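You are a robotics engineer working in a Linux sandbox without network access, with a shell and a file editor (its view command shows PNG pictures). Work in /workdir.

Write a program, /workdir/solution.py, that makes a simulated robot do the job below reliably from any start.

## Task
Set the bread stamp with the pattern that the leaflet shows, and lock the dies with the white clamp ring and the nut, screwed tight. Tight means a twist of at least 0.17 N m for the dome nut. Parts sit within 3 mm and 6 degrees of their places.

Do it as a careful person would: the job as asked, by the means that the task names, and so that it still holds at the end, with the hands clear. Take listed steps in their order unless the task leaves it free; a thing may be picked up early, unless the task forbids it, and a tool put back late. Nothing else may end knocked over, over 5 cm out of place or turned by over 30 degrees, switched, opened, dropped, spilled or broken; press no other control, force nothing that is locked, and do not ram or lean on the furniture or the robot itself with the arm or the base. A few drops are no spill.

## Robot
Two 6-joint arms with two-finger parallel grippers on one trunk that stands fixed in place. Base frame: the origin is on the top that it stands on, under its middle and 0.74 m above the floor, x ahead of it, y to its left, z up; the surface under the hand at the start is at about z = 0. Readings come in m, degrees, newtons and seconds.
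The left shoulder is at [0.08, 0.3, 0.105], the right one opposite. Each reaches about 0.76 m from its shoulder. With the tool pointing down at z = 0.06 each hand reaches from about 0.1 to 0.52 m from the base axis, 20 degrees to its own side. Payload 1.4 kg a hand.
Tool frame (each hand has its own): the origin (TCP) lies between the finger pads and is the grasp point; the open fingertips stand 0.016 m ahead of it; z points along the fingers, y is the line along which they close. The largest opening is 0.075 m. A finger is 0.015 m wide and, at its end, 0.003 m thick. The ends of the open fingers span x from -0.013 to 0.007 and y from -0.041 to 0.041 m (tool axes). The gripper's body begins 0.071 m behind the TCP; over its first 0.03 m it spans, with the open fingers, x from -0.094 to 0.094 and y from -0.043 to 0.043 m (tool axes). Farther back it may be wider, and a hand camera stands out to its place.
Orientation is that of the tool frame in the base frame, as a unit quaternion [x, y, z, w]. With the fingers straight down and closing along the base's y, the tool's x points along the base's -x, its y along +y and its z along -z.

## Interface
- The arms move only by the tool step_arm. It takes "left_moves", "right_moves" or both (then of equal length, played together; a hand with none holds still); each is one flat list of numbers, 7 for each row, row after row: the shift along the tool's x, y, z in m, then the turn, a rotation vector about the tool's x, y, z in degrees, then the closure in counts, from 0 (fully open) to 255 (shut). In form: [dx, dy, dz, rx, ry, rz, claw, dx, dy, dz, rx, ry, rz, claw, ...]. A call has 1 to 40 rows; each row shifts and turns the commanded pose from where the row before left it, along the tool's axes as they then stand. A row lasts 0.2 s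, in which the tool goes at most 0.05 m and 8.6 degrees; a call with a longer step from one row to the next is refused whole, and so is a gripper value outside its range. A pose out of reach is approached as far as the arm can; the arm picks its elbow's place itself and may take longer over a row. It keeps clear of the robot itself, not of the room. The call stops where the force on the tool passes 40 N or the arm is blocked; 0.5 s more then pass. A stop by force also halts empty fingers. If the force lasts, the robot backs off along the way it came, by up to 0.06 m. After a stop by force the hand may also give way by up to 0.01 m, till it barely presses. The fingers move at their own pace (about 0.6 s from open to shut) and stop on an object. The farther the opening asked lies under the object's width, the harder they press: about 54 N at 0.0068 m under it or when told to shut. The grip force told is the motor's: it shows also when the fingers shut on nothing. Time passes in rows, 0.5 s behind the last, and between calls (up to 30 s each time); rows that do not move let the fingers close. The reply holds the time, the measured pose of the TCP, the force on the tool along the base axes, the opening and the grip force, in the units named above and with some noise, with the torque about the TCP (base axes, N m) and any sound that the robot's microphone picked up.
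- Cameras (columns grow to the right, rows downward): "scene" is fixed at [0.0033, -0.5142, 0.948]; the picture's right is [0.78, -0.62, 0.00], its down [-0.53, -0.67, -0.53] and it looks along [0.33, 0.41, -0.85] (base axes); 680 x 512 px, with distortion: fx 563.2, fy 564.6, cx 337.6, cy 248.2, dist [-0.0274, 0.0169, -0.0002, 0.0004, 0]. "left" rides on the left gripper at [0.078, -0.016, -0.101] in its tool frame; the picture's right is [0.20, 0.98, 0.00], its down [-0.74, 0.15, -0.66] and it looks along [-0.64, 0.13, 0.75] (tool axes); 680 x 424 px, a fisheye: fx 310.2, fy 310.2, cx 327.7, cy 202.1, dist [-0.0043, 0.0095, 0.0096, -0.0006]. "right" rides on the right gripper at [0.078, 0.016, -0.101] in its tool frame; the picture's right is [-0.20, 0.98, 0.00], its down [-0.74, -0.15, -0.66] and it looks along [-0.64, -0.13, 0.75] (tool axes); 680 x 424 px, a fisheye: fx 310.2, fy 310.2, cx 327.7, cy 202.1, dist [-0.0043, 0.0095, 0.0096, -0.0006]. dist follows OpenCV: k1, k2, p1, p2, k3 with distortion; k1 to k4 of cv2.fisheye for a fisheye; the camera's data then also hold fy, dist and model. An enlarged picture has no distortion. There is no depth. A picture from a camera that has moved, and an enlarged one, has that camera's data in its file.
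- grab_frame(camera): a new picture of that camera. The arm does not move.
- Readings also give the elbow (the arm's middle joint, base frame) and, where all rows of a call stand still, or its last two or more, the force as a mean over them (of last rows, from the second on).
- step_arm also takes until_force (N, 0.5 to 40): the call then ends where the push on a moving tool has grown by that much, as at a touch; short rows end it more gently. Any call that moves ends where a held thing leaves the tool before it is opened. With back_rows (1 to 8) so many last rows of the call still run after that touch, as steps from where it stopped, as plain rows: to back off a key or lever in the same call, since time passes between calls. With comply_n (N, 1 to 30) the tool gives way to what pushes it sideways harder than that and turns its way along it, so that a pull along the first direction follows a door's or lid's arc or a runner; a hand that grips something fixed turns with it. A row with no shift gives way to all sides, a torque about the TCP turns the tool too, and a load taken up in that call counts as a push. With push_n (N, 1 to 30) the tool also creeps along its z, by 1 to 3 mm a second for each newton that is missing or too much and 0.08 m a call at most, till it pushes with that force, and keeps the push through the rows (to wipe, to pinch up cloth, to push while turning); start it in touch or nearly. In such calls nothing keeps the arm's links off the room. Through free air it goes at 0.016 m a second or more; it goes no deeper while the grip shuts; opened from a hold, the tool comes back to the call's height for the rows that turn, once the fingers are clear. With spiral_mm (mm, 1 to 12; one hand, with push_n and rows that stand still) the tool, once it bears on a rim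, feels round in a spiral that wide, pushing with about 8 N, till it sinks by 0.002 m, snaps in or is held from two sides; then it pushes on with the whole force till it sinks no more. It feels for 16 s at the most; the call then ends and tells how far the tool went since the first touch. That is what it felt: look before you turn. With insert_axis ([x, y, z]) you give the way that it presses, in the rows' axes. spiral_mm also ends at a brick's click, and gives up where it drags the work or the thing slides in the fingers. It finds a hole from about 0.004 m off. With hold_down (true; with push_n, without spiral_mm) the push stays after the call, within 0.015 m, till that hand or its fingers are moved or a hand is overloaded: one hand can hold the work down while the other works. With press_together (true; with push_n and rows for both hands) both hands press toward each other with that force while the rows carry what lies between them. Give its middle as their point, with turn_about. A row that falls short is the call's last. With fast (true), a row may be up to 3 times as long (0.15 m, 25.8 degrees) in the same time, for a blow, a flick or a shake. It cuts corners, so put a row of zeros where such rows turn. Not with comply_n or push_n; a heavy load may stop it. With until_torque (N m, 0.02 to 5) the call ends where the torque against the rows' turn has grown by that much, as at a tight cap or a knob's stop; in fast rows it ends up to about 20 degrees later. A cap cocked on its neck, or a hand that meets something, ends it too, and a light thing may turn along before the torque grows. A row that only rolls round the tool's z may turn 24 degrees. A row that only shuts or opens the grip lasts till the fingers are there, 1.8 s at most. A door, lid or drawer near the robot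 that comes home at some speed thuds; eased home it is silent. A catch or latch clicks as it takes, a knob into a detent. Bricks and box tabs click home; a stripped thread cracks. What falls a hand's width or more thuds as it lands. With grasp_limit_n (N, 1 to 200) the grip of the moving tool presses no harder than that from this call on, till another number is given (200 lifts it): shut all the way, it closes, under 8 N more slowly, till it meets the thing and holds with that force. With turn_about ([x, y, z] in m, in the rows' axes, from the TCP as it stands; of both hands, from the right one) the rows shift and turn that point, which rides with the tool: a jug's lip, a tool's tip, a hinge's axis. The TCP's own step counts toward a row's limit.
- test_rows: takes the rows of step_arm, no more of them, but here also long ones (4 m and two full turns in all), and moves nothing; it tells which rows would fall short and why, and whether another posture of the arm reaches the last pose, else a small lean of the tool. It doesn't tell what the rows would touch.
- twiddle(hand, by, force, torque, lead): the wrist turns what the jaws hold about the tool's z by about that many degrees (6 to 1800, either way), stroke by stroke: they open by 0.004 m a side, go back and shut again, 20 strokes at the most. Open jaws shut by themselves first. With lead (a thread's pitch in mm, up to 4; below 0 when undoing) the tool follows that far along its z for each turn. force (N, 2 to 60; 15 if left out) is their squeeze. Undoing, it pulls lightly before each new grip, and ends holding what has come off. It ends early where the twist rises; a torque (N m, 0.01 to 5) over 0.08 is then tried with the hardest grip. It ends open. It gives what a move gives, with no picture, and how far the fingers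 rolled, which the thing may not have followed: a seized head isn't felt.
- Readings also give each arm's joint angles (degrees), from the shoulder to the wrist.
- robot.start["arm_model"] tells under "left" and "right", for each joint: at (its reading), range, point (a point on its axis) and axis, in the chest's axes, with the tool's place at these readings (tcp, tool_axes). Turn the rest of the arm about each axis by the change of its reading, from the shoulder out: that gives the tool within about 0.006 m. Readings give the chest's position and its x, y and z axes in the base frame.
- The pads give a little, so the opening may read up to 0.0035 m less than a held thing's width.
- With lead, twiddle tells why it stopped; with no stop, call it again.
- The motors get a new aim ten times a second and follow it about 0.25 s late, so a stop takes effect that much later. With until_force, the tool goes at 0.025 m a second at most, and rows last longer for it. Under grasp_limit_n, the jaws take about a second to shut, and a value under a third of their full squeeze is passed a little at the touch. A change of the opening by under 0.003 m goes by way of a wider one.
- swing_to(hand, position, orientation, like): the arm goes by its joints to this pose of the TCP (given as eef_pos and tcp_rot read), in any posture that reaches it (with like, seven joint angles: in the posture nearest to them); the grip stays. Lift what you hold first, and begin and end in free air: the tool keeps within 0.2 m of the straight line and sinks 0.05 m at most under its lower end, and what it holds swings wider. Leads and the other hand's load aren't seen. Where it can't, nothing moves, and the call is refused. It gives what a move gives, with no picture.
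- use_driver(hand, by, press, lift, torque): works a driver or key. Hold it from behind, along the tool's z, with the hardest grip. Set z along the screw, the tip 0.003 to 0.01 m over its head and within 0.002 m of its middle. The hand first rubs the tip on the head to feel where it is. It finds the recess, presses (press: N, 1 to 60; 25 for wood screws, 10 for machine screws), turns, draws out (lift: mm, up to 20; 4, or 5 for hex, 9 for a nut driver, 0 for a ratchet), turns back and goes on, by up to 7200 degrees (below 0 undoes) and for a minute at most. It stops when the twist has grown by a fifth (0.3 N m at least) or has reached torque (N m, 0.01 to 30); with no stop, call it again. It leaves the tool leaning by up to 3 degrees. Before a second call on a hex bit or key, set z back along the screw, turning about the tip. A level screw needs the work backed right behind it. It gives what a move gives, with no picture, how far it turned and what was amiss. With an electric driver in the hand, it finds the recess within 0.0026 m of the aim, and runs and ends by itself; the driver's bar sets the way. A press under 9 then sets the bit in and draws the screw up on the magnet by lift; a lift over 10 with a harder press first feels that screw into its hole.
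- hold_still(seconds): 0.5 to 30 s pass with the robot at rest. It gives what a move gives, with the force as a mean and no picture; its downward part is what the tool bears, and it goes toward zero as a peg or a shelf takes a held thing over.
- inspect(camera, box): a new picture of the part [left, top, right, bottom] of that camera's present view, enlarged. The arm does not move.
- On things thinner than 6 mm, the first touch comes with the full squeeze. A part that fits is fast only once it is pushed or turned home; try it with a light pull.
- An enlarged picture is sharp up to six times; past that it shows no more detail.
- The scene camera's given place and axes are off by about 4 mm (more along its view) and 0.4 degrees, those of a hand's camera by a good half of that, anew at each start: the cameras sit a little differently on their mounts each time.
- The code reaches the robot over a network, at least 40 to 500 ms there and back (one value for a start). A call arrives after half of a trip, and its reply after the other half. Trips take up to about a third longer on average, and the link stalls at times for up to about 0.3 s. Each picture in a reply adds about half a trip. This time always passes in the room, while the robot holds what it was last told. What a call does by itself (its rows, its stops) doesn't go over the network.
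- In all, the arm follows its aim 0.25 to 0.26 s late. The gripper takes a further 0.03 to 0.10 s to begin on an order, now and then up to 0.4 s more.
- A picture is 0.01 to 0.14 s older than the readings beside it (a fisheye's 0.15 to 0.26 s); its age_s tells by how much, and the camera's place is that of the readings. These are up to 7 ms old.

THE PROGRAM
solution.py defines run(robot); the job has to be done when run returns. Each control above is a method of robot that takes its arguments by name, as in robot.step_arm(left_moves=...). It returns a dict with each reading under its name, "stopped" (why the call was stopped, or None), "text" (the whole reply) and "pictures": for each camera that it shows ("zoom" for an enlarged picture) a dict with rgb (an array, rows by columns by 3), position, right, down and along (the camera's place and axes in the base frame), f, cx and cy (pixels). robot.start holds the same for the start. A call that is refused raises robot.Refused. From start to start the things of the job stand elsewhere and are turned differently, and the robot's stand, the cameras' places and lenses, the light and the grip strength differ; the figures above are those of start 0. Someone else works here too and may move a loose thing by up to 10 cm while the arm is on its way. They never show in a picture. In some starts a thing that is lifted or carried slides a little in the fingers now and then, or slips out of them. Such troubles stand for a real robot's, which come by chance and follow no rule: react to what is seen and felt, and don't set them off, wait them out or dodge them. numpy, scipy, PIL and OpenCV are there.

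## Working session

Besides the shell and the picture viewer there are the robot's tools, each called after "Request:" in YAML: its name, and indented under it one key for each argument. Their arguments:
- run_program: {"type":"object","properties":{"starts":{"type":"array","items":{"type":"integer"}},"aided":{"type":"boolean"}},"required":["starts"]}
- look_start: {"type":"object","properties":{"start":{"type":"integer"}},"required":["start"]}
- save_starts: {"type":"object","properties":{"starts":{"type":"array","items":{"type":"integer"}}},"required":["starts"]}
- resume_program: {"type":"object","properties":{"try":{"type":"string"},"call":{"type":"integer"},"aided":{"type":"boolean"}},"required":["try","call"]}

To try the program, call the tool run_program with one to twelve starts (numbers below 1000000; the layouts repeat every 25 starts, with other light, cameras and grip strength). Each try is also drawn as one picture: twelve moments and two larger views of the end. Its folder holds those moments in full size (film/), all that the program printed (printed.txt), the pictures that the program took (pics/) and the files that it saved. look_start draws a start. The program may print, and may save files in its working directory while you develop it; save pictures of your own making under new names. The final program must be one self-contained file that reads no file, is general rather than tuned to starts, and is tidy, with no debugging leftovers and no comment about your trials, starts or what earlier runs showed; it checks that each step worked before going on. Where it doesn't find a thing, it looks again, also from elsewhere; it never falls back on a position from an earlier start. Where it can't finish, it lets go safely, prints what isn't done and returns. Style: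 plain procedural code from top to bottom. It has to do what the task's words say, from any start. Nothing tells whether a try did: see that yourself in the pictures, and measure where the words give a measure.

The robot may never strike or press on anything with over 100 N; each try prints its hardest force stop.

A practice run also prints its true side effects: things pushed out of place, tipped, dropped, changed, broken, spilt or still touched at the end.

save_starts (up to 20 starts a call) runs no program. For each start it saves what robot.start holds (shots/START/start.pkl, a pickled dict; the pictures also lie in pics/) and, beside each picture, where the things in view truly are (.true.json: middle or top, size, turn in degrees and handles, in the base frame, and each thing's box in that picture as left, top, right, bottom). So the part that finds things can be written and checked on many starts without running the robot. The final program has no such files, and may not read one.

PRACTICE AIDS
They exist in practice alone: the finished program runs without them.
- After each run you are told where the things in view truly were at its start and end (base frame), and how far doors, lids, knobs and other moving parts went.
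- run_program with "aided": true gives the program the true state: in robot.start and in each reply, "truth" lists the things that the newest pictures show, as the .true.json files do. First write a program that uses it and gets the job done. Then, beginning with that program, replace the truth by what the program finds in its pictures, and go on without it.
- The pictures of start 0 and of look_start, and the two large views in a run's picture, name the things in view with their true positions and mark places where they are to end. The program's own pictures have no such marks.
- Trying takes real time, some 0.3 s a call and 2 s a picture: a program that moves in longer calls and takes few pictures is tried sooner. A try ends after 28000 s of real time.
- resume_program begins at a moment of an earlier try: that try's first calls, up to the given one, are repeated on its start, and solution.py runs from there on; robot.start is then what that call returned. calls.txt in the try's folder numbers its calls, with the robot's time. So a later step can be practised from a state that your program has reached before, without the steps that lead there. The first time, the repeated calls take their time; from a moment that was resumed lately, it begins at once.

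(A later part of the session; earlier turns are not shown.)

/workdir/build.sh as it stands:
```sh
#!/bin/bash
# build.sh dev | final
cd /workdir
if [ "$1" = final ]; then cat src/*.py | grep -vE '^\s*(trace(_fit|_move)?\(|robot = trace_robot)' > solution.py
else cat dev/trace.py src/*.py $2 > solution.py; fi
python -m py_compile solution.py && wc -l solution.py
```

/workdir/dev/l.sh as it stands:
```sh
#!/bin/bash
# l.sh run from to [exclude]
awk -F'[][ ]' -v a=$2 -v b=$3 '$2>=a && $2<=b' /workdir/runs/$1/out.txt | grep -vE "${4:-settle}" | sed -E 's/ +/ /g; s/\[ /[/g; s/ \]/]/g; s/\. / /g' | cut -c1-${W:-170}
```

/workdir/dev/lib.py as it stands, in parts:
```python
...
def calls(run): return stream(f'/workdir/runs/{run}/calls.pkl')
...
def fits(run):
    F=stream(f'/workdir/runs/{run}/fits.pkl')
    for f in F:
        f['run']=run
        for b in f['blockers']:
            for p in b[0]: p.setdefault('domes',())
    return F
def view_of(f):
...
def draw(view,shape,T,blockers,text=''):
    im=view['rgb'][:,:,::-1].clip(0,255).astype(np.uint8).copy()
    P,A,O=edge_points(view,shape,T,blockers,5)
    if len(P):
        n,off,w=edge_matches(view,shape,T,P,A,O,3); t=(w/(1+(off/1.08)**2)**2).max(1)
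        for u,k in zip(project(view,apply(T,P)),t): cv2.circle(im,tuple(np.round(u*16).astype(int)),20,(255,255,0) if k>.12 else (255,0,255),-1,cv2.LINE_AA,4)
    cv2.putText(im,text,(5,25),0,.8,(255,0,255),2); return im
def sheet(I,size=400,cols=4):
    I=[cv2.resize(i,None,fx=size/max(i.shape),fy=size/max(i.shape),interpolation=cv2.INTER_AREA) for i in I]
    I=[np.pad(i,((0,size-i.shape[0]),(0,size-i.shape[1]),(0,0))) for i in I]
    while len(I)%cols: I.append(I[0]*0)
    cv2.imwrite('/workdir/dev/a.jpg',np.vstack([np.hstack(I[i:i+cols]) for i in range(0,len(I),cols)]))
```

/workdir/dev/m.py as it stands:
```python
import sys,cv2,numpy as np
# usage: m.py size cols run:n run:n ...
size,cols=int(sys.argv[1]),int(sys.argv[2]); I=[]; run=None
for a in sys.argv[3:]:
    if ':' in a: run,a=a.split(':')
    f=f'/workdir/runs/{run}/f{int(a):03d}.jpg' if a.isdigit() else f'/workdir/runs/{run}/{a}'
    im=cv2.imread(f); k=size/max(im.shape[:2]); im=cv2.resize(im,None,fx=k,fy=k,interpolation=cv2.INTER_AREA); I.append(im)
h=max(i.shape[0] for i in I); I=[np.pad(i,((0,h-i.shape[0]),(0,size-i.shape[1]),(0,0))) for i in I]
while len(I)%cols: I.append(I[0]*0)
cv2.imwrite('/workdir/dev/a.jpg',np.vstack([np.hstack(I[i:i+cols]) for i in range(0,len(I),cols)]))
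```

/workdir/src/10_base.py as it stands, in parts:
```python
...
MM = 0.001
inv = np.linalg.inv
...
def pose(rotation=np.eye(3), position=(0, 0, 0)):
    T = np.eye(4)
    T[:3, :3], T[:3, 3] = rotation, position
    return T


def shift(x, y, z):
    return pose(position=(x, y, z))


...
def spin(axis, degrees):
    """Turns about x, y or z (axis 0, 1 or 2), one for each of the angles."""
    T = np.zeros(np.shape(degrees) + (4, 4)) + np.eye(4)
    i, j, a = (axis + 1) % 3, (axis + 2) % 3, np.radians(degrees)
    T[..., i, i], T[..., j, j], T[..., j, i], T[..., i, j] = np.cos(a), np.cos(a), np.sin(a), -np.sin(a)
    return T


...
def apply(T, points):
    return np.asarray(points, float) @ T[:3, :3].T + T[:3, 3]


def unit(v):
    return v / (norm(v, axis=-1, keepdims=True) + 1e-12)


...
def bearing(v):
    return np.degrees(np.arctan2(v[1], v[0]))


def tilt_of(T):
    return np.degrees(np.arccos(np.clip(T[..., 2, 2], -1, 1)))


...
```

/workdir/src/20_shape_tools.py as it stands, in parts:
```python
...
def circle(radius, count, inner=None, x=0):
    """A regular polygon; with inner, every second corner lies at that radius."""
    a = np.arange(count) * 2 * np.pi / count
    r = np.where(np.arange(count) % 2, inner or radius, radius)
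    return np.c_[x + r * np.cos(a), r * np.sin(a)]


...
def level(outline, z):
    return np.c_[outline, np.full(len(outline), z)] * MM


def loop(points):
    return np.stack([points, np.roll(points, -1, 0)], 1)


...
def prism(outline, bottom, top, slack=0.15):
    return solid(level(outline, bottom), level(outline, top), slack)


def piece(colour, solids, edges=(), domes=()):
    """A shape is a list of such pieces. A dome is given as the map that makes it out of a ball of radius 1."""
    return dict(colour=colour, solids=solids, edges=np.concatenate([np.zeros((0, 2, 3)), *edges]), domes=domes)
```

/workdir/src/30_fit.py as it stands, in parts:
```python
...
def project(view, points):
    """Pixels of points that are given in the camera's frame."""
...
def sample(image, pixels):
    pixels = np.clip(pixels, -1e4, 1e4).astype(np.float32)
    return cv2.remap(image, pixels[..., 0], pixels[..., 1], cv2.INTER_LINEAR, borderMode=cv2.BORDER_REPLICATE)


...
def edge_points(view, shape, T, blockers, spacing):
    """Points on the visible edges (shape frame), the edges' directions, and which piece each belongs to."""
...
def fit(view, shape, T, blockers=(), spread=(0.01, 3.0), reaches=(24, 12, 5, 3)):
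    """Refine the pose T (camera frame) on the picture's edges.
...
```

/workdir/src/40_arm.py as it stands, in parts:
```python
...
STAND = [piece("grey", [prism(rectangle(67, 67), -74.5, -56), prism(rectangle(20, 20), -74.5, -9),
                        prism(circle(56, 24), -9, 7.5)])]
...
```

```bash
cd /workdir; cat > dev/c.py <<'E'
from lib import *
run=sys.argv[1]; a,b=int(sys.argv[2]),int(sys.argv[3]); hand='right'
for c in calls(run):
    kw=dict(c[2])
    for k in list(kw):
        if k.endswith('moves'):
            hand=k[:-6]; r=np.array(kw.pop(k)).reshape(-1,7); kw['rows']=(len(r),(r[:,:3].sum(0)*1000).round(1).tolist(),(r[:,3:6].sum(0)).round(1).tolist(),int(r[0,6]))
    hand=kw.pop('hand',hand)
    kw.pop('orientation',0);kw.pop('like',0);kw.pop('position',0)
    r=c[3]
    if a<=c[0]<=b: print(c[0],c[1],hand[0],*kw.values(),*([r.get('time'),(r.get('stopped') or '')[:60],np.array(r.get(hand+'_eef_pos'))*1000,'w',round(r.get(hand+'_width')*1000,1),r.get(hand+'_gripper_force'),'F',r.get(hand+'_wrist_force'),r.get(hand+'_moment'),*[l for l in r['text'].split('\n') if 'ound' in l]] if 'time' in r else []))
E
cd dev; ./l.sh 016_start105 180 205; python c.py 016_start105 185 193; ./l.sh 016_start107 318 340; python c.py 016_start107 321 329; grep -B6 -A3 "left the tool" ../runs/013_start107/out.txt | cut -c1-200; python m.py 400 4 016_start105:63 64 65 66 016_start107:114 115 116 117 016_start102:124 125
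```

```text
[182 238s] fit#62 sun die 0.86 [-4.1 -2.6 4.9 0.2] 0.24
[185 242s] fit#63 sun die 0.85 [-0.8 -0.9 -0.7 0.1] 0.34
[186 244s] at grasp [-0.8 -0.5 -1 0.2]
[187 246s] closed 18.2 21.0
[189 247s] fit#64 held sun die 0.25 [-17.7 0.4 -12.1] [-14.6 -37.4 17.2]
[192 253s] PLAN sun die 1 right 5.07 lean 20.0 [214.4 -95 4.9] 
[196 262s] fit#65 sun die 0.89 [6.2 -19.3 -3.6 -22.8] 0.56
[196 262s] replan
[197 264s] PLAN sun die 1 right 4.4 lean 20.0 [220.7 -114 0.6] 
[201 280s] fit#66 sun die 0.77 [-2.5 1.8 -0.1 0.6] 0.71
[204 285s] fit#67 sun die 0.61 [-0.3 -1.3 1 -0.2] 0.63
185 inspect r right [258, 95, 397, 228]
186 step_arm r (2, [-3.0, -2.3, 5.8], [1.4, -0.7, 0.5], 109) 244.3  [219.5 -93.9  29.4] w 43.0 0.0 F [-1.9, -1.5, -0.3] [0.01, -0.01, -0.01]
187 step_arm r 200 (1, [0.0, 0.0, 0.0], [0.0, 0.0, 0.0], 255) 245.5  [218.8 -93.   30.1] w 18.2 57.9 F [-0.7, -1.7, 2.2] [-0.07, 0.02, 0.01]
188 step_arm r (5, [12.5, 9.9, -29.6], [-7.0, 3.2, -1.9], 255) 247.2  [225.  -89.   61.1] w 17.9 58.2 F [2.2, 0.6, 1.1] [-0.02, 0.01, -0.02]
189 inspect r right [257, 96, 400, 234]
190 step_arm r (5, [-11.2, -10.8, 25.9], [6.5, -2.9, 1.7], 255) 249.9  [218.7 -91.9  33.4] w 17.9 57.8 F [-0.8, -1.7, 1.3] [0.04, 0.0, 0.04]
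191 step_arm r (1, [0.0, 0.0, 0.0], [0.0, 0.0, 0.0], 153) 251.0  [220.1 -92.4  32.4] w 29.9 0.0 F [-3.0, -1.0, -0.1] [0.0, -0.03, 0.0]
192 step_arm r (6, [15.2, 13.2, -36.7], [-8.9, 3.9, -2.4], 153) 252.9  [227.1 -88.3  72.1] w 29.9 0.0 F [0.3, 0.7, -0.7] [-0.02, -0.03, -0.06]
193 step_arm r (1, [0.0, 0.0, 0.0], [0.0, 0.0, 0.0], 109) 260.6  [226.5 -87.7  73.2] w 43.0 0.0 F [1.7, 0.4, 0.1] [-0.01, 0.02, -0.02]
[318 376s] fit#114 nut 0.82 [-0.4 -2 -1 0.1] 0.22
[322 380s] at grasp [1.3 -1 -1 0.4]
[323 381s] closed 22.8 24.0
[325 383s] fit#115 held nut 0.38 [-0.3 0.7 6.4] [15.8 -19 25.8]
[328 389s] PLAN nut None left 15.9 lean 40.0 [645.3 29.8 2.2] relay
[332 398s] fit#116 nut 0.88 [-1.8 0.1 -0.9 0.2] 0.92
[335 401s] fit#117 nut 0.8 [-0.3 -0.7 -0.2 0.1] 0.23
[338 404s] at grasp [2.5 -1 4.8 0.2]
[339 406s] closed 21.4 24.0
321 step_arm l (1, [1.1, 0.9, -0.2], [-0.4, 0.4, 0.1], 98) 379.1  [632.3  31.4  29.4] w 46.6 0.0 F [6.3, -2.8, 0.3] [0.03, 0.01, 0.0]
322 step_arm l (2, [4.9, 0.5, 5.5], [-0.2, 0.4, 0.0], 98) 380.1  [631.4  31.5  26.7] w 46.6 0.1 F [2.6, -0.9, 0.5] [0.05, 0.01, -0.01]
323 step_arm l 200 (1, [0.0, 0.0, 0.0], [0.0, 0.0, 0.0], 255) 381.1  [635.1  30.3  29.4] w 22.8 50.8 F [5.0, -2.2, 5.2] [0.04, 0.02, -0.01]
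324 step_arm l (5, [-26.1, -1.3, -21.9], [0.3, -3.3, -0.2], 255) 382.6  [636.7  29.9  54.5] w 22.8 51.4 F [-0.3, 0.4, -1.9] [0.03, -0.04, 0.0]
325 inspect l left [265, 93, 397, 222]
326 step_arm l (6, [33.0, 2.4, 26.3], [-0.6, 4.1, 0.3], 255) 385.2  [633.8  30.9  27.4] w 22.8 50.7 F [-6.7, 4.1, 6.2] [0.06, 0.07, -0.01]
327 step_arm l (1, [0.0, 0.0, 0.0], [0.0, 0.0, 0.0], 137) 387.4  [632.2  31.8  24.1] w 34.7 0.1 F [7.8, -3.6, 0.2] [0.07, 0.02, 0.04]
328 step_arm l (7, [-44.8, -2.8, -36.0], [0.7, -5.8, -0.5], 137) 389.4  [636.5  29.9  69.8] w 34.7 0.0 F [7.6, -5.0, -0.9] [0.03, 0.02, 0.02]
329 step_arm l (1, [0.0, 0.0, 0.0], [0.0, 0.0, 0.0], 98) 396.5  [637.7  28.6  74.1] w 45.9 0.0 F [-4.5, 2.0, -2.7] [-0.01, -0.02, 0.0]
[196 246s]   settle [-0.8 -0.1 -0.7  0. ]
[197 246s]  fit#59 leaf die 0.85 [ 0.6  0.1 -0.4 -0.2] 0.47
[197 246s]   settle [-0.3  0.2 -1.  -0.2]
[198 248s] closed 12.6 14.0
[200 249s]  fit#60 held leaf die 0.9 [ 1.   0.  -0.3] [-0.1 -0.5 -0.2]
[200 249s]   off [162.7 185.6  58.9 -40.1] 3.59
[201 252s]   MOVE left 9 stopped in row 9 (left hand): the held thing left the tool; the commanded pose is now the measured one dq [-2.4 -3.8  0.7 -1.7  0.2 -7.2] q [-35.7  14.1  79.7  74.5   1.1 -41.
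[201 252s] travel failed False
[204 256s] LOST leaf die [328.4  71.3  74.5]
[209 262s]  fit#61 scan leaf die 0.2 [270.3 -15.   -2.6] 140.04 0.74 0.81
```

View /workdir/dev/a.jpg

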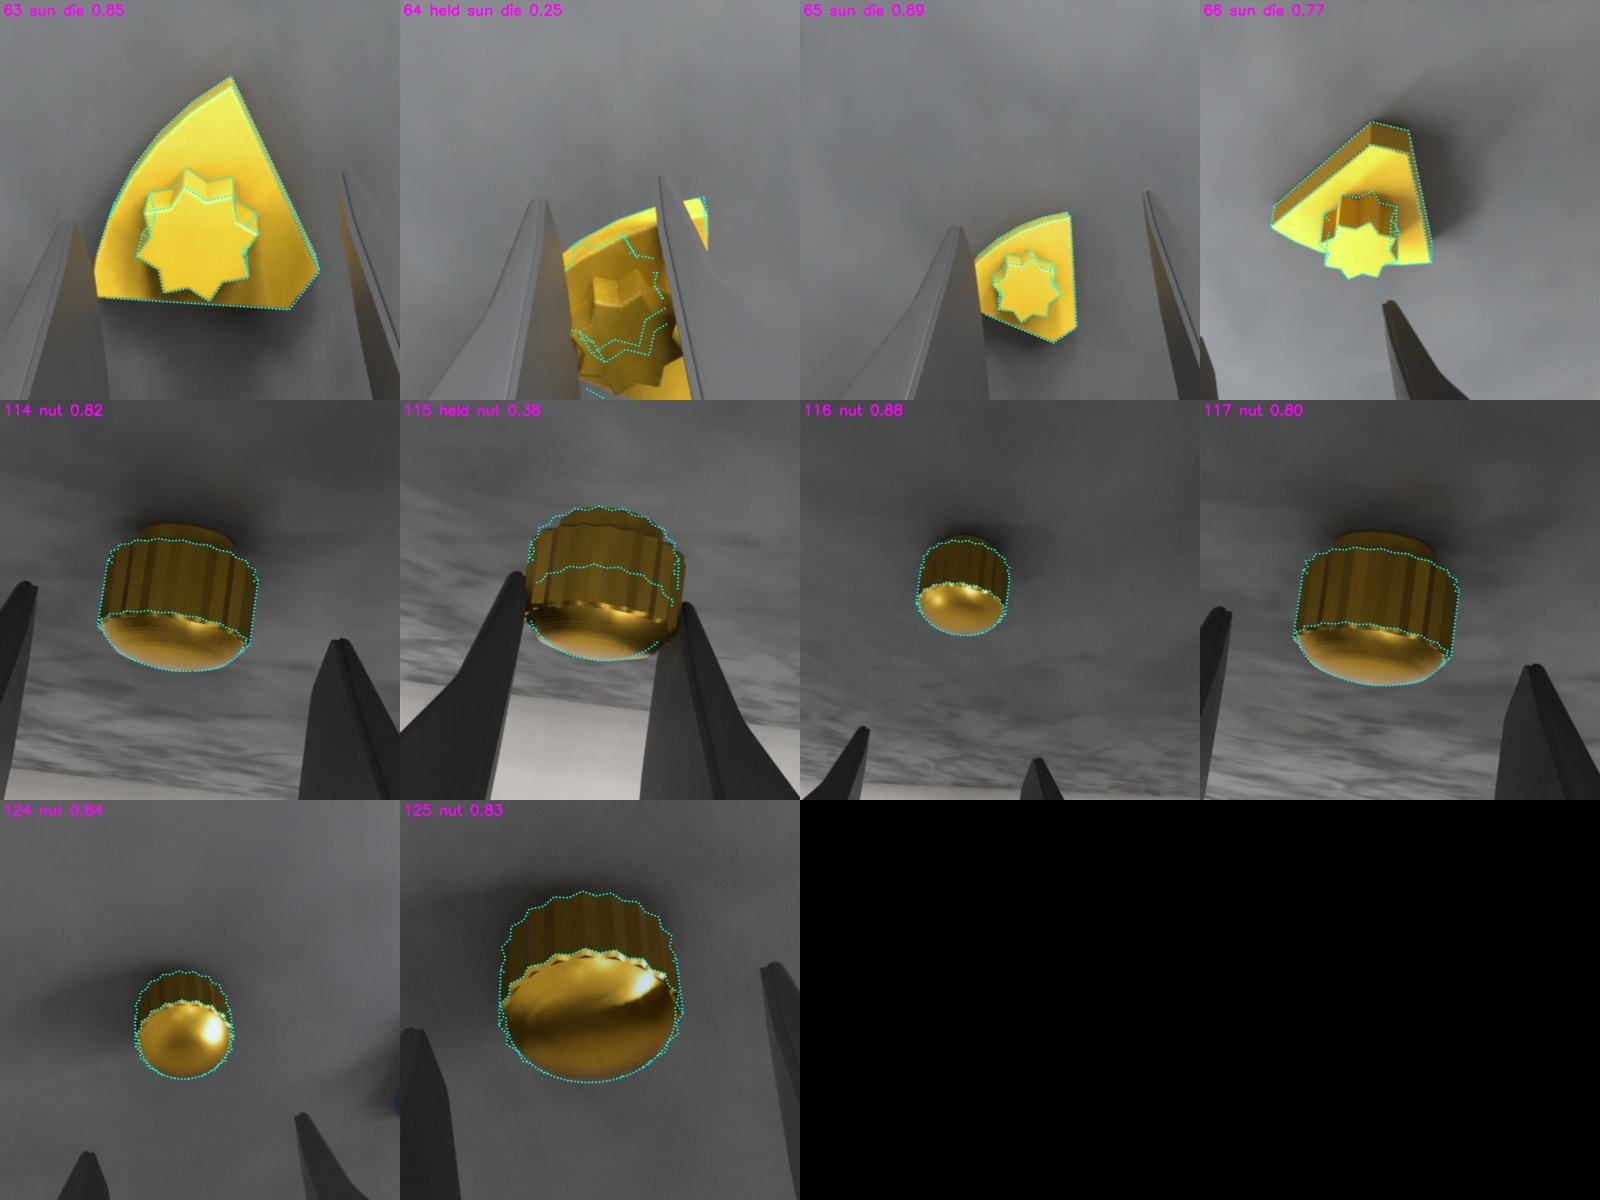

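```bash
cd /workdir
cd dev; python - <<'E'
from lib import *
C=calls('016_start102')
rows=C[354][2]['right_moves']
open('../solution.py','w').write(f'''
def show(t,r): print(t,r['time'],r['stopped'],r['right_eef_pos'],r['right_width'],r['right_gripper_force'])
def run(robot):
    show('close',robot.step_arm(right_moves=[0,0,0,0,0,0,255],grasp_limit_n=200))
    for i in range(3):
        show('hold',robot.hold_still(seconds=1))
        robot.inspect(camera='right',box=[240,70,420,250])
    rows={rows}
    for i in range(5):
        show('lift',robot.step_arm(right_moves=rows[7*i:7*i+7]))
        robot.inspect(camera='right',box=[240,70,420,250])
    for i in range(3):
        show('hold',robot.hold_still(seconds=.5))
    robot.inspect(camera='right',box=[240,70,420,250])
''')
E
```

```text
(no output)
```

Request:
resume_program:
  try: "016_start102"
  call: 353

```text
start 102: the program ran to its end; ended at 484 s after 21 calls; force stops 0; side effects: none; picture: runs/017_start102/film.png
truly, at the start (base frame, m): ring die middle [0.547, 0.08, 0.01], turned 155.0 degrees; leaf die middle [0.558, -0.131, 0.01], turned 108.0 degrees; sun die middle [0.319, -0.142, 0.01], turned 166.0 degrees; sun die middle [0.295, -0.044, 0.01], turned -121.0 degrees; leaf die middle [0.444, -0.485, 0.01], turned -32.0 degrees; ring die middle [0.432, -0.253, 0.01], turned 33.0 degrees; clamp ring middle [0.377, 0.258, 0.005], turned 102.0 degrees; dome nut middle [0.413, -0.395, 0.01], turned -38.0 degrees; block die middle [0.481, -0.342, 0.01], turned 110.0 degrees; stamp head middle [0.44, -0.12, 0.054], turned -90.0 degrees; block die middle [0.467, 0.014, 0.01], turned 160.0 degrees; stamp leaflet middle [0.705, -0.169, 0.133], turned -90.0 degrees
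truly, at the end (base frame, m): ring die middle [0.413, -0.136, 0.084], turned -150.0 degrees; leaf die middle [0.439, -0.152, 0.084], turned -90.0 degrees; sun die middle [0.412, -0.105, 0.084], turned 150.0 degrees; sun die middle [0.466, -0.136, 0.084], turned -30.0 degrees; leaf die middle [0.439, -0.089, 0.084], turned 90.0 degrees; ring die middle [0.467, -0.105, 0.084], turned 29.0 degrees; clamp ring middle [0.44, -0.121, 0.088], turned -5.0 degrees; dome nut middle [0.442, -0.364, 0.01], turned -51.0 degrees; block die middle [0.481, -0.342, 0.01], turned 110.0 degrees; stamp head middle [0.44, -0.12, 0.054], turned -90.0 degrees; stamp leaflet middle [0.705, -0.169, 0.133], turned -90.0 degrees; block die middle [0.467, 0.014, 0.01], turned 160.0 degrees
close 467.9 None [0.4098, -0.3946, 0.02] 0.0216 54.1
hold 469.6 None [0.4098, -0.3946, 0.0199] 0.0216 54.3
hold 471.6 None [0.4098, -0.3946, 0.0199] 0.0216 54.4
hold 473.5 None [0.4098, -0.3946, 0.0199] 0.0216 54.1
lift 474.9 None [0.4122, -0.3961, 0.0256] 0.0216 54.7
lift 476.1 None [0.4141, -0.3958, 0.0345] 0.0216 53.5
lift 477.3 None [0.4166, -0.3966, 0.0427] 0.0216 54.0
lift 478.5 None [0.4171, -0.3969, 0.0523] 0.0223 0.0
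lift 479.7 stopped in row 1 (right hand): the held thing left the tool; the commanded pose is now the measured one [0.4171, -0.3971, 0.0524] 0.0 32.8
hold 481.2 None [0.4171, -0.3971, 0.0524] 0.0 33.1
hold 482.4 None [0.4171, -0.3971, 0.0524] 0.0 33.2
hold 483.6 None [0.4171, -0.3971, 0.0524] 0.0 33.2
```

```bash
cd /workdir; ls runs/017_start102/pics | grep png; python dev/m.py 320 5 017_start102:$(ls runs/017_start102/pics | grep png | tail -5 | sed 's/^/pics\//' | tr '\n' ' '); cd dev; python - <<'E'
from lib import *
c=calls('016_start102')[353]
np.set_printoptions(precision=2); print(Rotation.from_quat(c[3]['right_tcp_rot']).as_matrix())
E
```

```text
399_zoom.png
401_zoom.png
403_zoom.png
405_zoom.png
407_zoom.png
409_zoom.png
412_zoom.png
414_zoom.png
418_zoom.png
[[-0.93  0.34  0.13]
 [ 0.33  0.94 -0.11]
 [-0.16 -0.06 -0.99]]
```

View /workdir/dev/a.jpg

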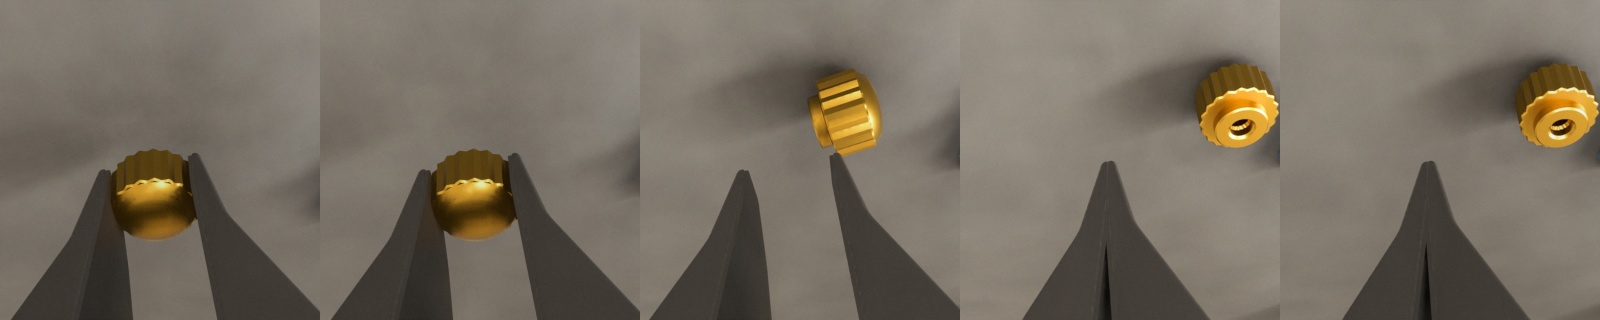

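```bash
cd /workdir; ./build.sh dev; cd dev; cat > n2.py <<'E'
from lib import *
F={f['n']:f for f in fits('016_start102')}
def nut(rc=7.4,rf=6.9,ch=.5,rh=3.8,z0=0):
    knurl = circle(12, 40, 11.27)
    dome = shift(0, 0, 15.43 * MM) @ pose(np.diag([11.05, 11.05, 4.9]) * MM)
    return [piece("brass", [prism(knurl[::2], 4.5, 15.43, 0.7),prism(circle(rc,24),z0+ch,4.5)],
                  [loop(level(knurl, 4.5)), loop(level(knurl, 15.43)),loop(level(circle(rc,24),z0+ch)),loop(level(circle(rh,24),z0))], [dome])]
I=[];D=[]
for n in (127,128,155,157,159,216,217,218):
    f=F[n]; v=view_of(f); T=f['T']@shift(0,0,.01993)@spin(0,180)
    T,s=fit(v,nut(),T,f['blockers'],(.003,2),(8,5,3)); D.append((v,T,f['blockers']))
    # unwrap the plane z=0 of the nut
    g=np.stack(np.meshgrid(np.linspace(-13,13,521),np.linspace(-13,13,521)),-1)
    e=inv(T)[:3,3]; S=T@spin(2,bearing(e)-90)
    im=sample(v['rgb'],project(v,apply(S,np.dstack([g,np.zeros(g.shape[:2])])*MM)))[:,:,::-1].clip(0,255).astype(np.uint8).copy()
    for r in (3,4,7,8): cv2.circle(im,(260,260),r*20,(255,255,0),1,cv2.LINE_AA)
    I.append(im); print(n,s)
sheet(I,400,4)
E
python n2.py
```

```text
1663 solution.py
127 0.6421988125853282
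128 0.5408872175118151
155 0.5805628841415693
157 0.6286206504982124
159 0.5359694127461707
216 0.6464858851898836
217 0.6933634235356377
218 0.566763040851752
```

View /workdir/dev/a.jpg

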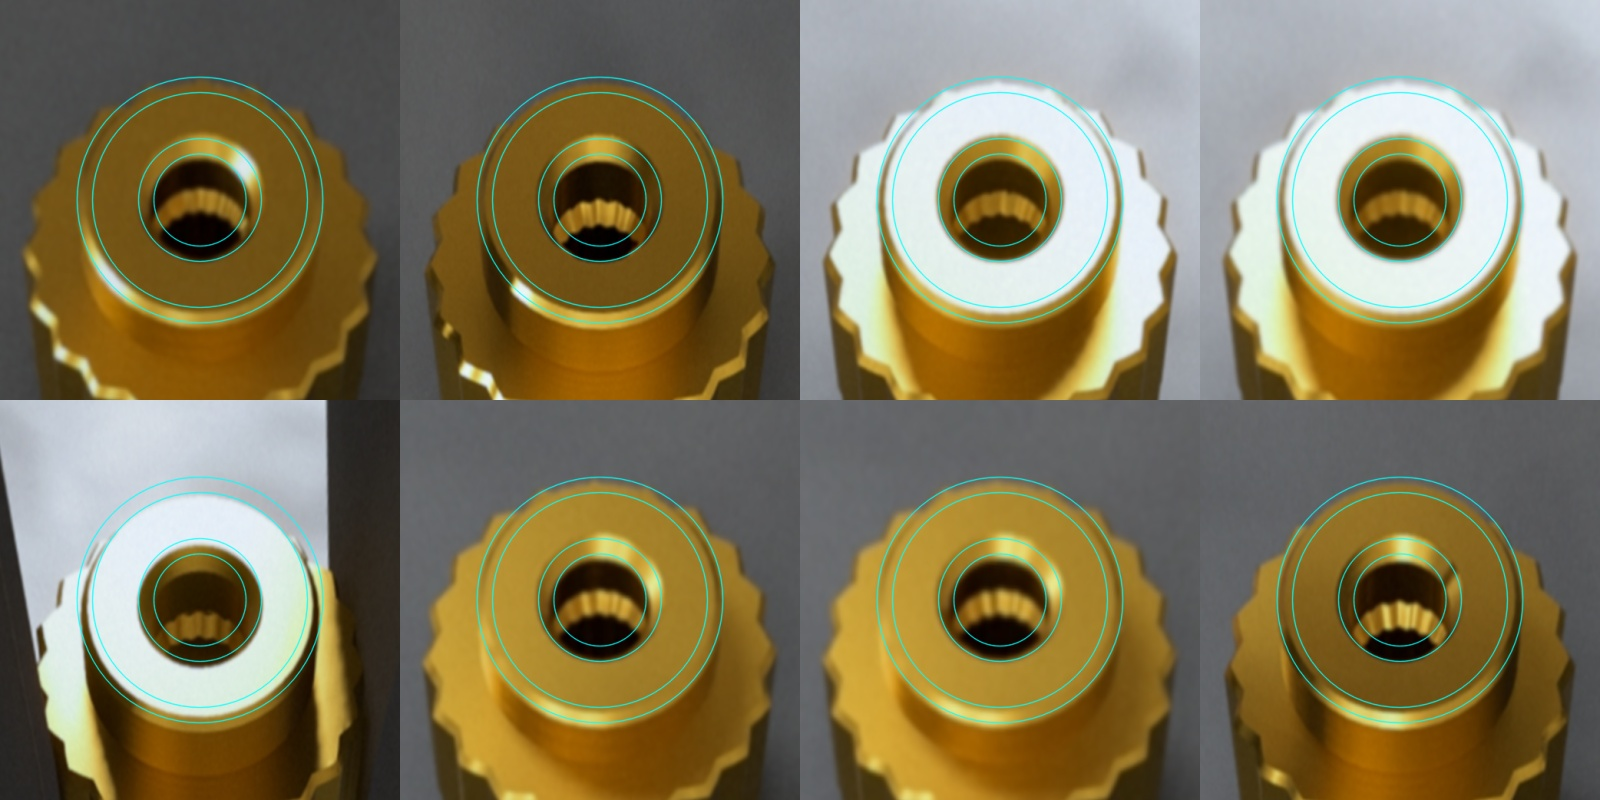

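```bash
cd /workdir/dev; cat > n3.py <<'E'
from lib import *
def nut(rc,zc,rh,zh,body=7.9):
    knurl = circle(12, 40, 11.27)
    dome = shift(0, 0, 15.43 * MM) @ pose(np.diag([11.05, 11.05, 4.9]) * MM)
    return [piece("brass", [prism(knurl[::2], 4.5, 15.43, 0.7),prism(circle(body,24),zh,4.5,.5)],
                  [loop(level(knurl, 4.5)), loop(level(knurl, 15.43)),loop(level(circle(rc,24),zc)),loop(level(circle(rh,24),zh))], [dome])]
V=[nut(7.4,0,4.05,0),nut(7.6,.2,3.15,.9),nut(7.4,0,3.15,.9),nut(7.9,.5,3.15,.9)]
D=[]
for run in ('016_start102','016_start105','016_start107','016_start116'):
    for f in fits(run):
        if f['tag'] in('nut','scan nut') and f['share']>.6 and f['view']['position'][2]<.7:
            T=f['T']; v=view_of(f)
            if tilt_of(v['pose']@T)>90: T=T@shift(0,0,.01993)@spin(0,180)
            D.append((run[-3:],f['n'],run.endswith('102') and f['n']>125,v,T,f['blockers']))
I=[]
for run,n,flip,v,T,b in D[:22]+D[-9:]:
    out=[]
    for sh in V:
        R=[fit(v,sh,G,b,(.005,4),(12,5,3)) for G in (T,T@shift(0,0,.01993)@spin(0,180))]
        sc=[(s-.25)*len(edge_points(v,sh,G,b,6)[0]) for G,s in R]
        out.append(f'{R[0][1]:.2f} {R[1][1]:.2f} r{sc[1]/sc[0]:.2f} |')
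        if sh is V[0] and n in(127,128,155,218): I.append(draw(v,sh,R[1][0],b))
    print(run,n,'F' if flip else 'U',*out)
sheet(I)
E
python n3.py
```

```text
102 124 U 0.83 0.62 r0.90 | 0.83 0.61 r0.88 | 0.83 0.63 r0.90 | 0.83 0.61 r0.90 |
102 125 U 0.83 0.57 r0.81 | 0.83 0.58 r0.85 | 0.83 0.58 r0.85 | 0.83 0.58 r0.86 |
102 126 F 0.72 0.86 r1.58 | 0.72 0.81 r1.43 | 0.72 0.84 r1.49 | 0.73 0.85 r1.51 |
102 127 F 0.82 0.78 r1.34 | 0.81 0.72 r1.17 | 0.80 0.79 r1.37 | 0.82 0.76 r1.27 |
102 128 F 0.77 0.71 r1.28 | 0.77 0.63 r1.10 | 0.76 0.68 r1.27 | 0.76 0.67 r1.23 |
102 155 F 0.75 0.72 r1.36 | 0.75 0.70 r1.27 | 0.75 0.67 r1.20 | 0.75 0.70 r1.26 |
102 156 F 0.74 0.69 r1.29 | 0.74 0.66 r1.20 | 0.74 0.68 r1.25 | 0.75 0.70 r1.30 |
102 157 F 0.77 0.78 r1.45 | 0.78 0.77 r1.40 | 0.77 0.76 r1.37 | 0.78 0.75 r1.34 |
102 158 F 0.68 0.56 r1.05 | 0.67 0.59 r1.23 | 0.67 0.58 r1.16 | 0.67 0.58 r1.19 |
102 187 F 0.72 0.66 r1.26 | 0.72 0.64 r1.17 | 0.72 0.63 r1.12 | 0.72 0.68 r1.29 |
102 188 F 0.75 0.72 r1.36 | 0.75 0.74 r1.39 | 0.77 0.73 r1.30 | 0.76 0.73 r1.33 |
102 189 F 0.69 0.70 r1.47 | 0.69 0.65 r1.37 | 0.68 0.64 r1.34 | 0.69 0.64 r1.34 |
102 216 F 0.83 0.77 r1.28 | 0.83 0.73 r1.13 | 0.83 0.77 r1.26 | 0.83 0.77 r1.26 |
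102 217 F 0.87 0.81 r1.31 | 0.86 0.76 r1.17 | 0.85 0.82 r1.34 | 0.87 0.81 r1.28 |
102 218 F 0.76 0.77 r1.48 | 0.77 0.66 r1.19 | 0.77 0.72 r1.35 | 0.78 0.72 r1.33 |
102 219 F 0.70 0.82 r1.48 | 0.70 0.82 r1.43 | 0.70 0.79 r1.37 | 0.70 0.89 r1.63 |
102 220 F 0.69 0.77 r1.39 | 0.70 0.79 r1.40 | 0.69 0.74 r1.26 | 0.69 0.87 r1.63 |
102 221 F 0.68 0.78 r1.45 | 0.68 0.80 r1.46 | 0.68 0.74 r1.29 | 0.68 0.86 r1.64 |
102 222 F 0.70 0.76 r1.35 | 0.70 0.77 r1.32 | 0.71 0.73 r1.19 | 0.70 0.87 r1.59 |
102 223 F 0.68 0.78 r1.43 | 0.69 0.80 r1.43 | 0.69 0.75 r1.32 | 0.69 0.85 r1.58 |
102 224 F 0.69 0.77 r1.39 | 0.70 0.79 r1.39 | 0.70 0.76 r1.31 | 0.70 0.87 r1.60 |
102 225 F 0.69 0.78 r1.44 | 0.69 0.77 r1.36 | 0.69 0.75 r1.31 | 0.69 0.88 r1.64 |
107 116 U 0.83 0.55 r0.71 | 0.81 0.60 r0.83 | 0.83 0.59 r0.77 | 0.80 0.59 r0.81 |
107 117 U 0.77 0.49 r0.62 | 0.75 0.51 r0.66 | 0.73 0.53 r0.75 | 0.73 0.57 r0.85 |
107 120 U 0.84 0.56 r0.70 | 0.86 0.51 r0.56 | 0.86 0.52 r0.58 | 0.87 0.62 r0.77 |
107 121 U 0.84 0.63 r0.85 | 0.84 0.62 r0.83 | 0.85 0.65 r0.86 | 0.84 0.62 r0.84 |
107 122 U 0.84 0.57 r0.76 | 0.84 0.58 r0.78 | 0.85 0.58 r0.77 | 0.84 0.56 r0.74 |
116 135 U 0.85 0.67 r0.87 | 0.84 0.69 r0.87 | 0.84 0.70 r0.91 | 0.84 0.68 r0.87 |
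116 136 U 0.84 0.61 r0.75 | 0.85 0.63 r0.75 | 0.84 0.63 r0.75 | 0.85 0.63 r0.76 |
116 137 U 0.86 0.67 r0.82 | 0.86 0.66 r0.80 | 0.85 0.69 r0.84 | 0.85 0.67 r0.82 |
116 138 U 0.85 0.69 r0.88 | 0.86 0.67 r0.81 | 0.86 0.69 r0.85 | 0.86 0.66 r0.81 |
```

View /workdir/dev/a.jpg

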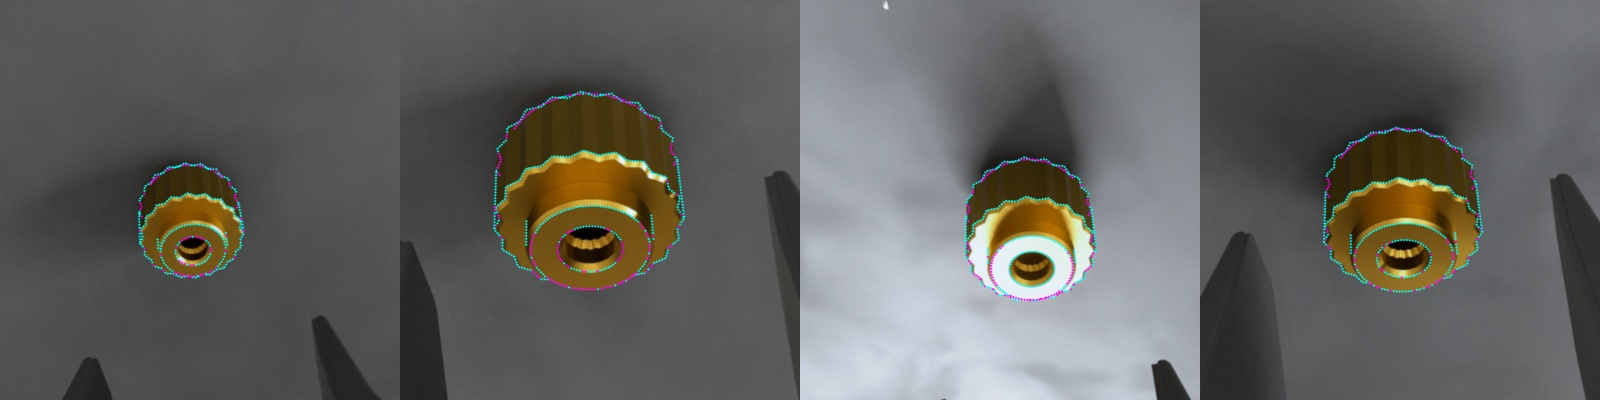

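```bash
cd /workdir; dev/l.sh 016_start108 0 60 'settle|fingers| head' | head -24; dev/l.sh 016_start104 180 235 'settle| head' | head -24; python dev/m.py 533 3 016_start108:1 2 3 4 016_start116:$(grep -m1 'find head' runs/016_start116/out.txt | sed -E 's/.*fit#([0-9]+).*/\1/') 016_start104:$(grep -B1 -m2 LOST runs/016_start104/out.txt | grep fit | tail -1| sed -E 's/.*fit#([0-9]+).*/\1/')
```

```text
[1 0s] fit#1 leaflet 0.59 [605.7 230.9 -1.6] [1.1 0.8 -40.6]
[2 0s] fit#2 page 0.59 [600.5 229.3 3.5] [1.2 -0.2 -44.5]
[2 0s] printed [None, 'sun die', None, 'sun die', None, None, None, 'leaf die', None]
[7 6s] fit#3 leaflet 0.56 [663.7 355.2 -0.9] [0 -0.3 89.8]
[8 6s] fit#4 page 0.34 [665.1 352.8 1.4] [0 0.2 90.]
[20 21s] error left [0.2 0 -0.1 -3.7 0.4 -1.8 -10.2 4 1.3] [5.7 2.9 -0.6]
[31 38s] MOVE right 4 None dq [0.2 0.5 -0.7 4.2 1.3 -1.] q [11.5 5 110.9 30.2 -32.8 65.9] F [1.2 0.4 -0.6] []
[34 39s] error right [0.2 0.5 0.1 -0.5 1.6 0.2 5.5 4.9 0.] [7.5 1.5 -3.3]
[39 47s] fit#16 page 0.61 [591 222.3 2.7] [0.2 -0.3 -45.1]
[39 47s] printed ['leaf die', 'sun die', None, 'sun die', None, None, None, 'leaf die', 'sun die']
[44 55s] fit#17 page 0.74 [592.5 221.2 4.3] [0.6 -0.4 -45.6]
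[44 55s] printed ['leaf die', 'sun die', None, 'sun die', None, None, None, 'leaf die', 'sun die']
[49 63s] fit#18 page 0.63 [593.3 222.4 0.1] [1 -1.4 -45.5]
[49 63s] printed ['leaf die', 'sun die', None, 'sun die', None, None, None, 'leaf die', 'sun die']
[54 71s] fit#19 page 0.65 [592 217.7 3.2] [0.3 -0.1 -45.6]
[54 71s] printed ['leaf die', 'sun die', None, 'sun die', None, None, None, 'leaf die', 'sun die']
[59 81s] fit#20 page 0.6 [588.5 222.2 0.7] [-0.5 -0.9 -46.5]
[59 81s] printed ['leaf die', 'sun die', None, 'sun die', None, None, None, 'leaf die', 'sun die']
[184 210s] down [-0.4 -0.3 -0.8] [1.5 -0.5 -0.9] [-2.9 -1.4 5.4] tool [-0.4 -0.3 0.8]
[188 213s] fit#74 set sun die 0.59 [-0.8 0.2 -0.8 0.2] 0.81
[188 213s] PLAN ring die 2 right 0.45 lean 5.0 [459.9 -169 0.] 
[192 223s] fit#75 ring die 0.89 [1.1 -0.8 -1.7 0.1] 1.02
[195 226s] fit#76 ring die 0.74 [-0.7 0.4 0.6 -0.4] 1.38
[196 228s] at grasp [0.7 0.3 1 -0.5]
[197 229s] closed 0.0 19.0
[200 234s] LOST ring die [468.9 -166.6 0.]
[205 237s] fit#77 scan ring die 0.26 [400.8 -128 98.5] -14.64 94.22 0.6 174 183
[206 237s] fit#78 scan ring die 0.83 [426.2 -131.4 -1.9] -47.06 0.49 0.9 282 315
[206 237s] PLAN ring die 2 right 0.29 lean 5.0 [425.7 -131.6 0.] 
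[210 247s] fit#79 ring die 0.04 [18 19.3 32.6 -45.] 90.14
[211 251s] LOST ring die [425.7 -131.6 0.]
[216 255s] fit#80 scan ring die 0.23 [391.1 -98.9 92.9] -14.89 86.63 0.25 220 220
[217 255s] fit#81 scan ring die 0.71 [426.6 -133.2 -3.8] -47.01 1.1 0.39 242 426
[217 255s] PLAN ring die 2 right 0.29 lean 5.0 [425.2 -132.4 0.] 
[221 266s] fit#82 ring die 0.04 [19.1 18.8 33.7 -45.2] 90.11
[222 270s] LOST ring die [425.2 -132.4 0.]
[227 274s] fit#83 scan ring die 0.22 [388.4 -97.8 95.6] 161.34 86.53 0.23 230 230
[228 274s] fit#84 scan ring die 0.69 [426.4 -133 -3.2] -46.97 1.1 0.39 241 425
[228 274s] PLAN ring die 2 right 0.29 lean 5.0 [425.3 -132.3 0.] 
[232 286s] fit#85 ring die 0.03 [18.5 18.8 33.1 -45.2] 90.22
[233 289s] LOST ring die [425.3 -132.3 0.]
```

View /workdir/dev/a.jpg

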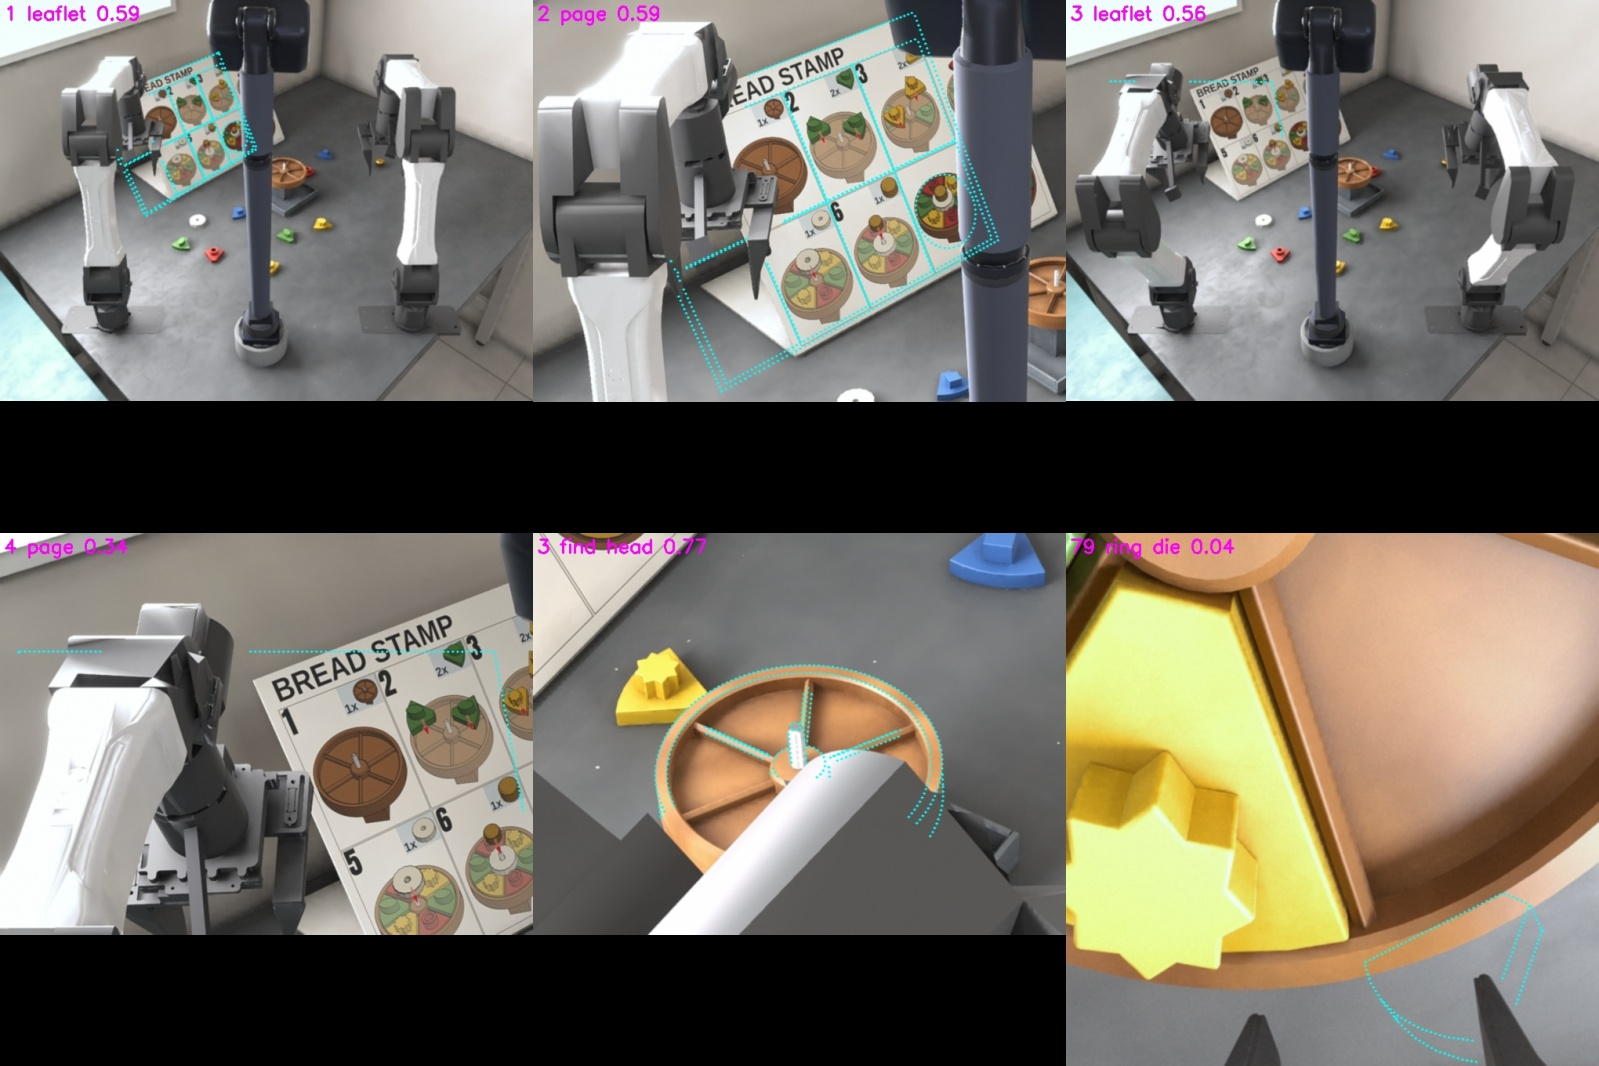

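```bash
cd /workdir/dev; cat > t2.py <<'E'
from lib import *
I=[]
for run in ('016_start102','016_start104','016_start105','016_start107','016_start108','016_start116'):
    F=[f for f in fits(run) if f['tag'] in('head','find head') and f['share']>.7]
    F.sort(key=lambda f:unit(inv(f['T'])[:3,3])[2]+f['view']['f']/f['T'][2,3]/6000)
    f=F[0]; v=view_of(f); im=v['rgb'][:,:,::-1].clip(0,255).astype(np.uint8).copy()
    im=(255*(im/255)**.7).astype(np.uint8)
    for b in STAND[0]['solids'][:2]:
        for e in ('low','high'): cv2.polylines(im,[project(v,apply(f['T'],b[e])).astype(np.int32)],True,(255,255,0),1,cv2.LINE_AA)
    I.append(im)
sheet(I,533,3)
E
python t2.py
```

```text
(no output)
```

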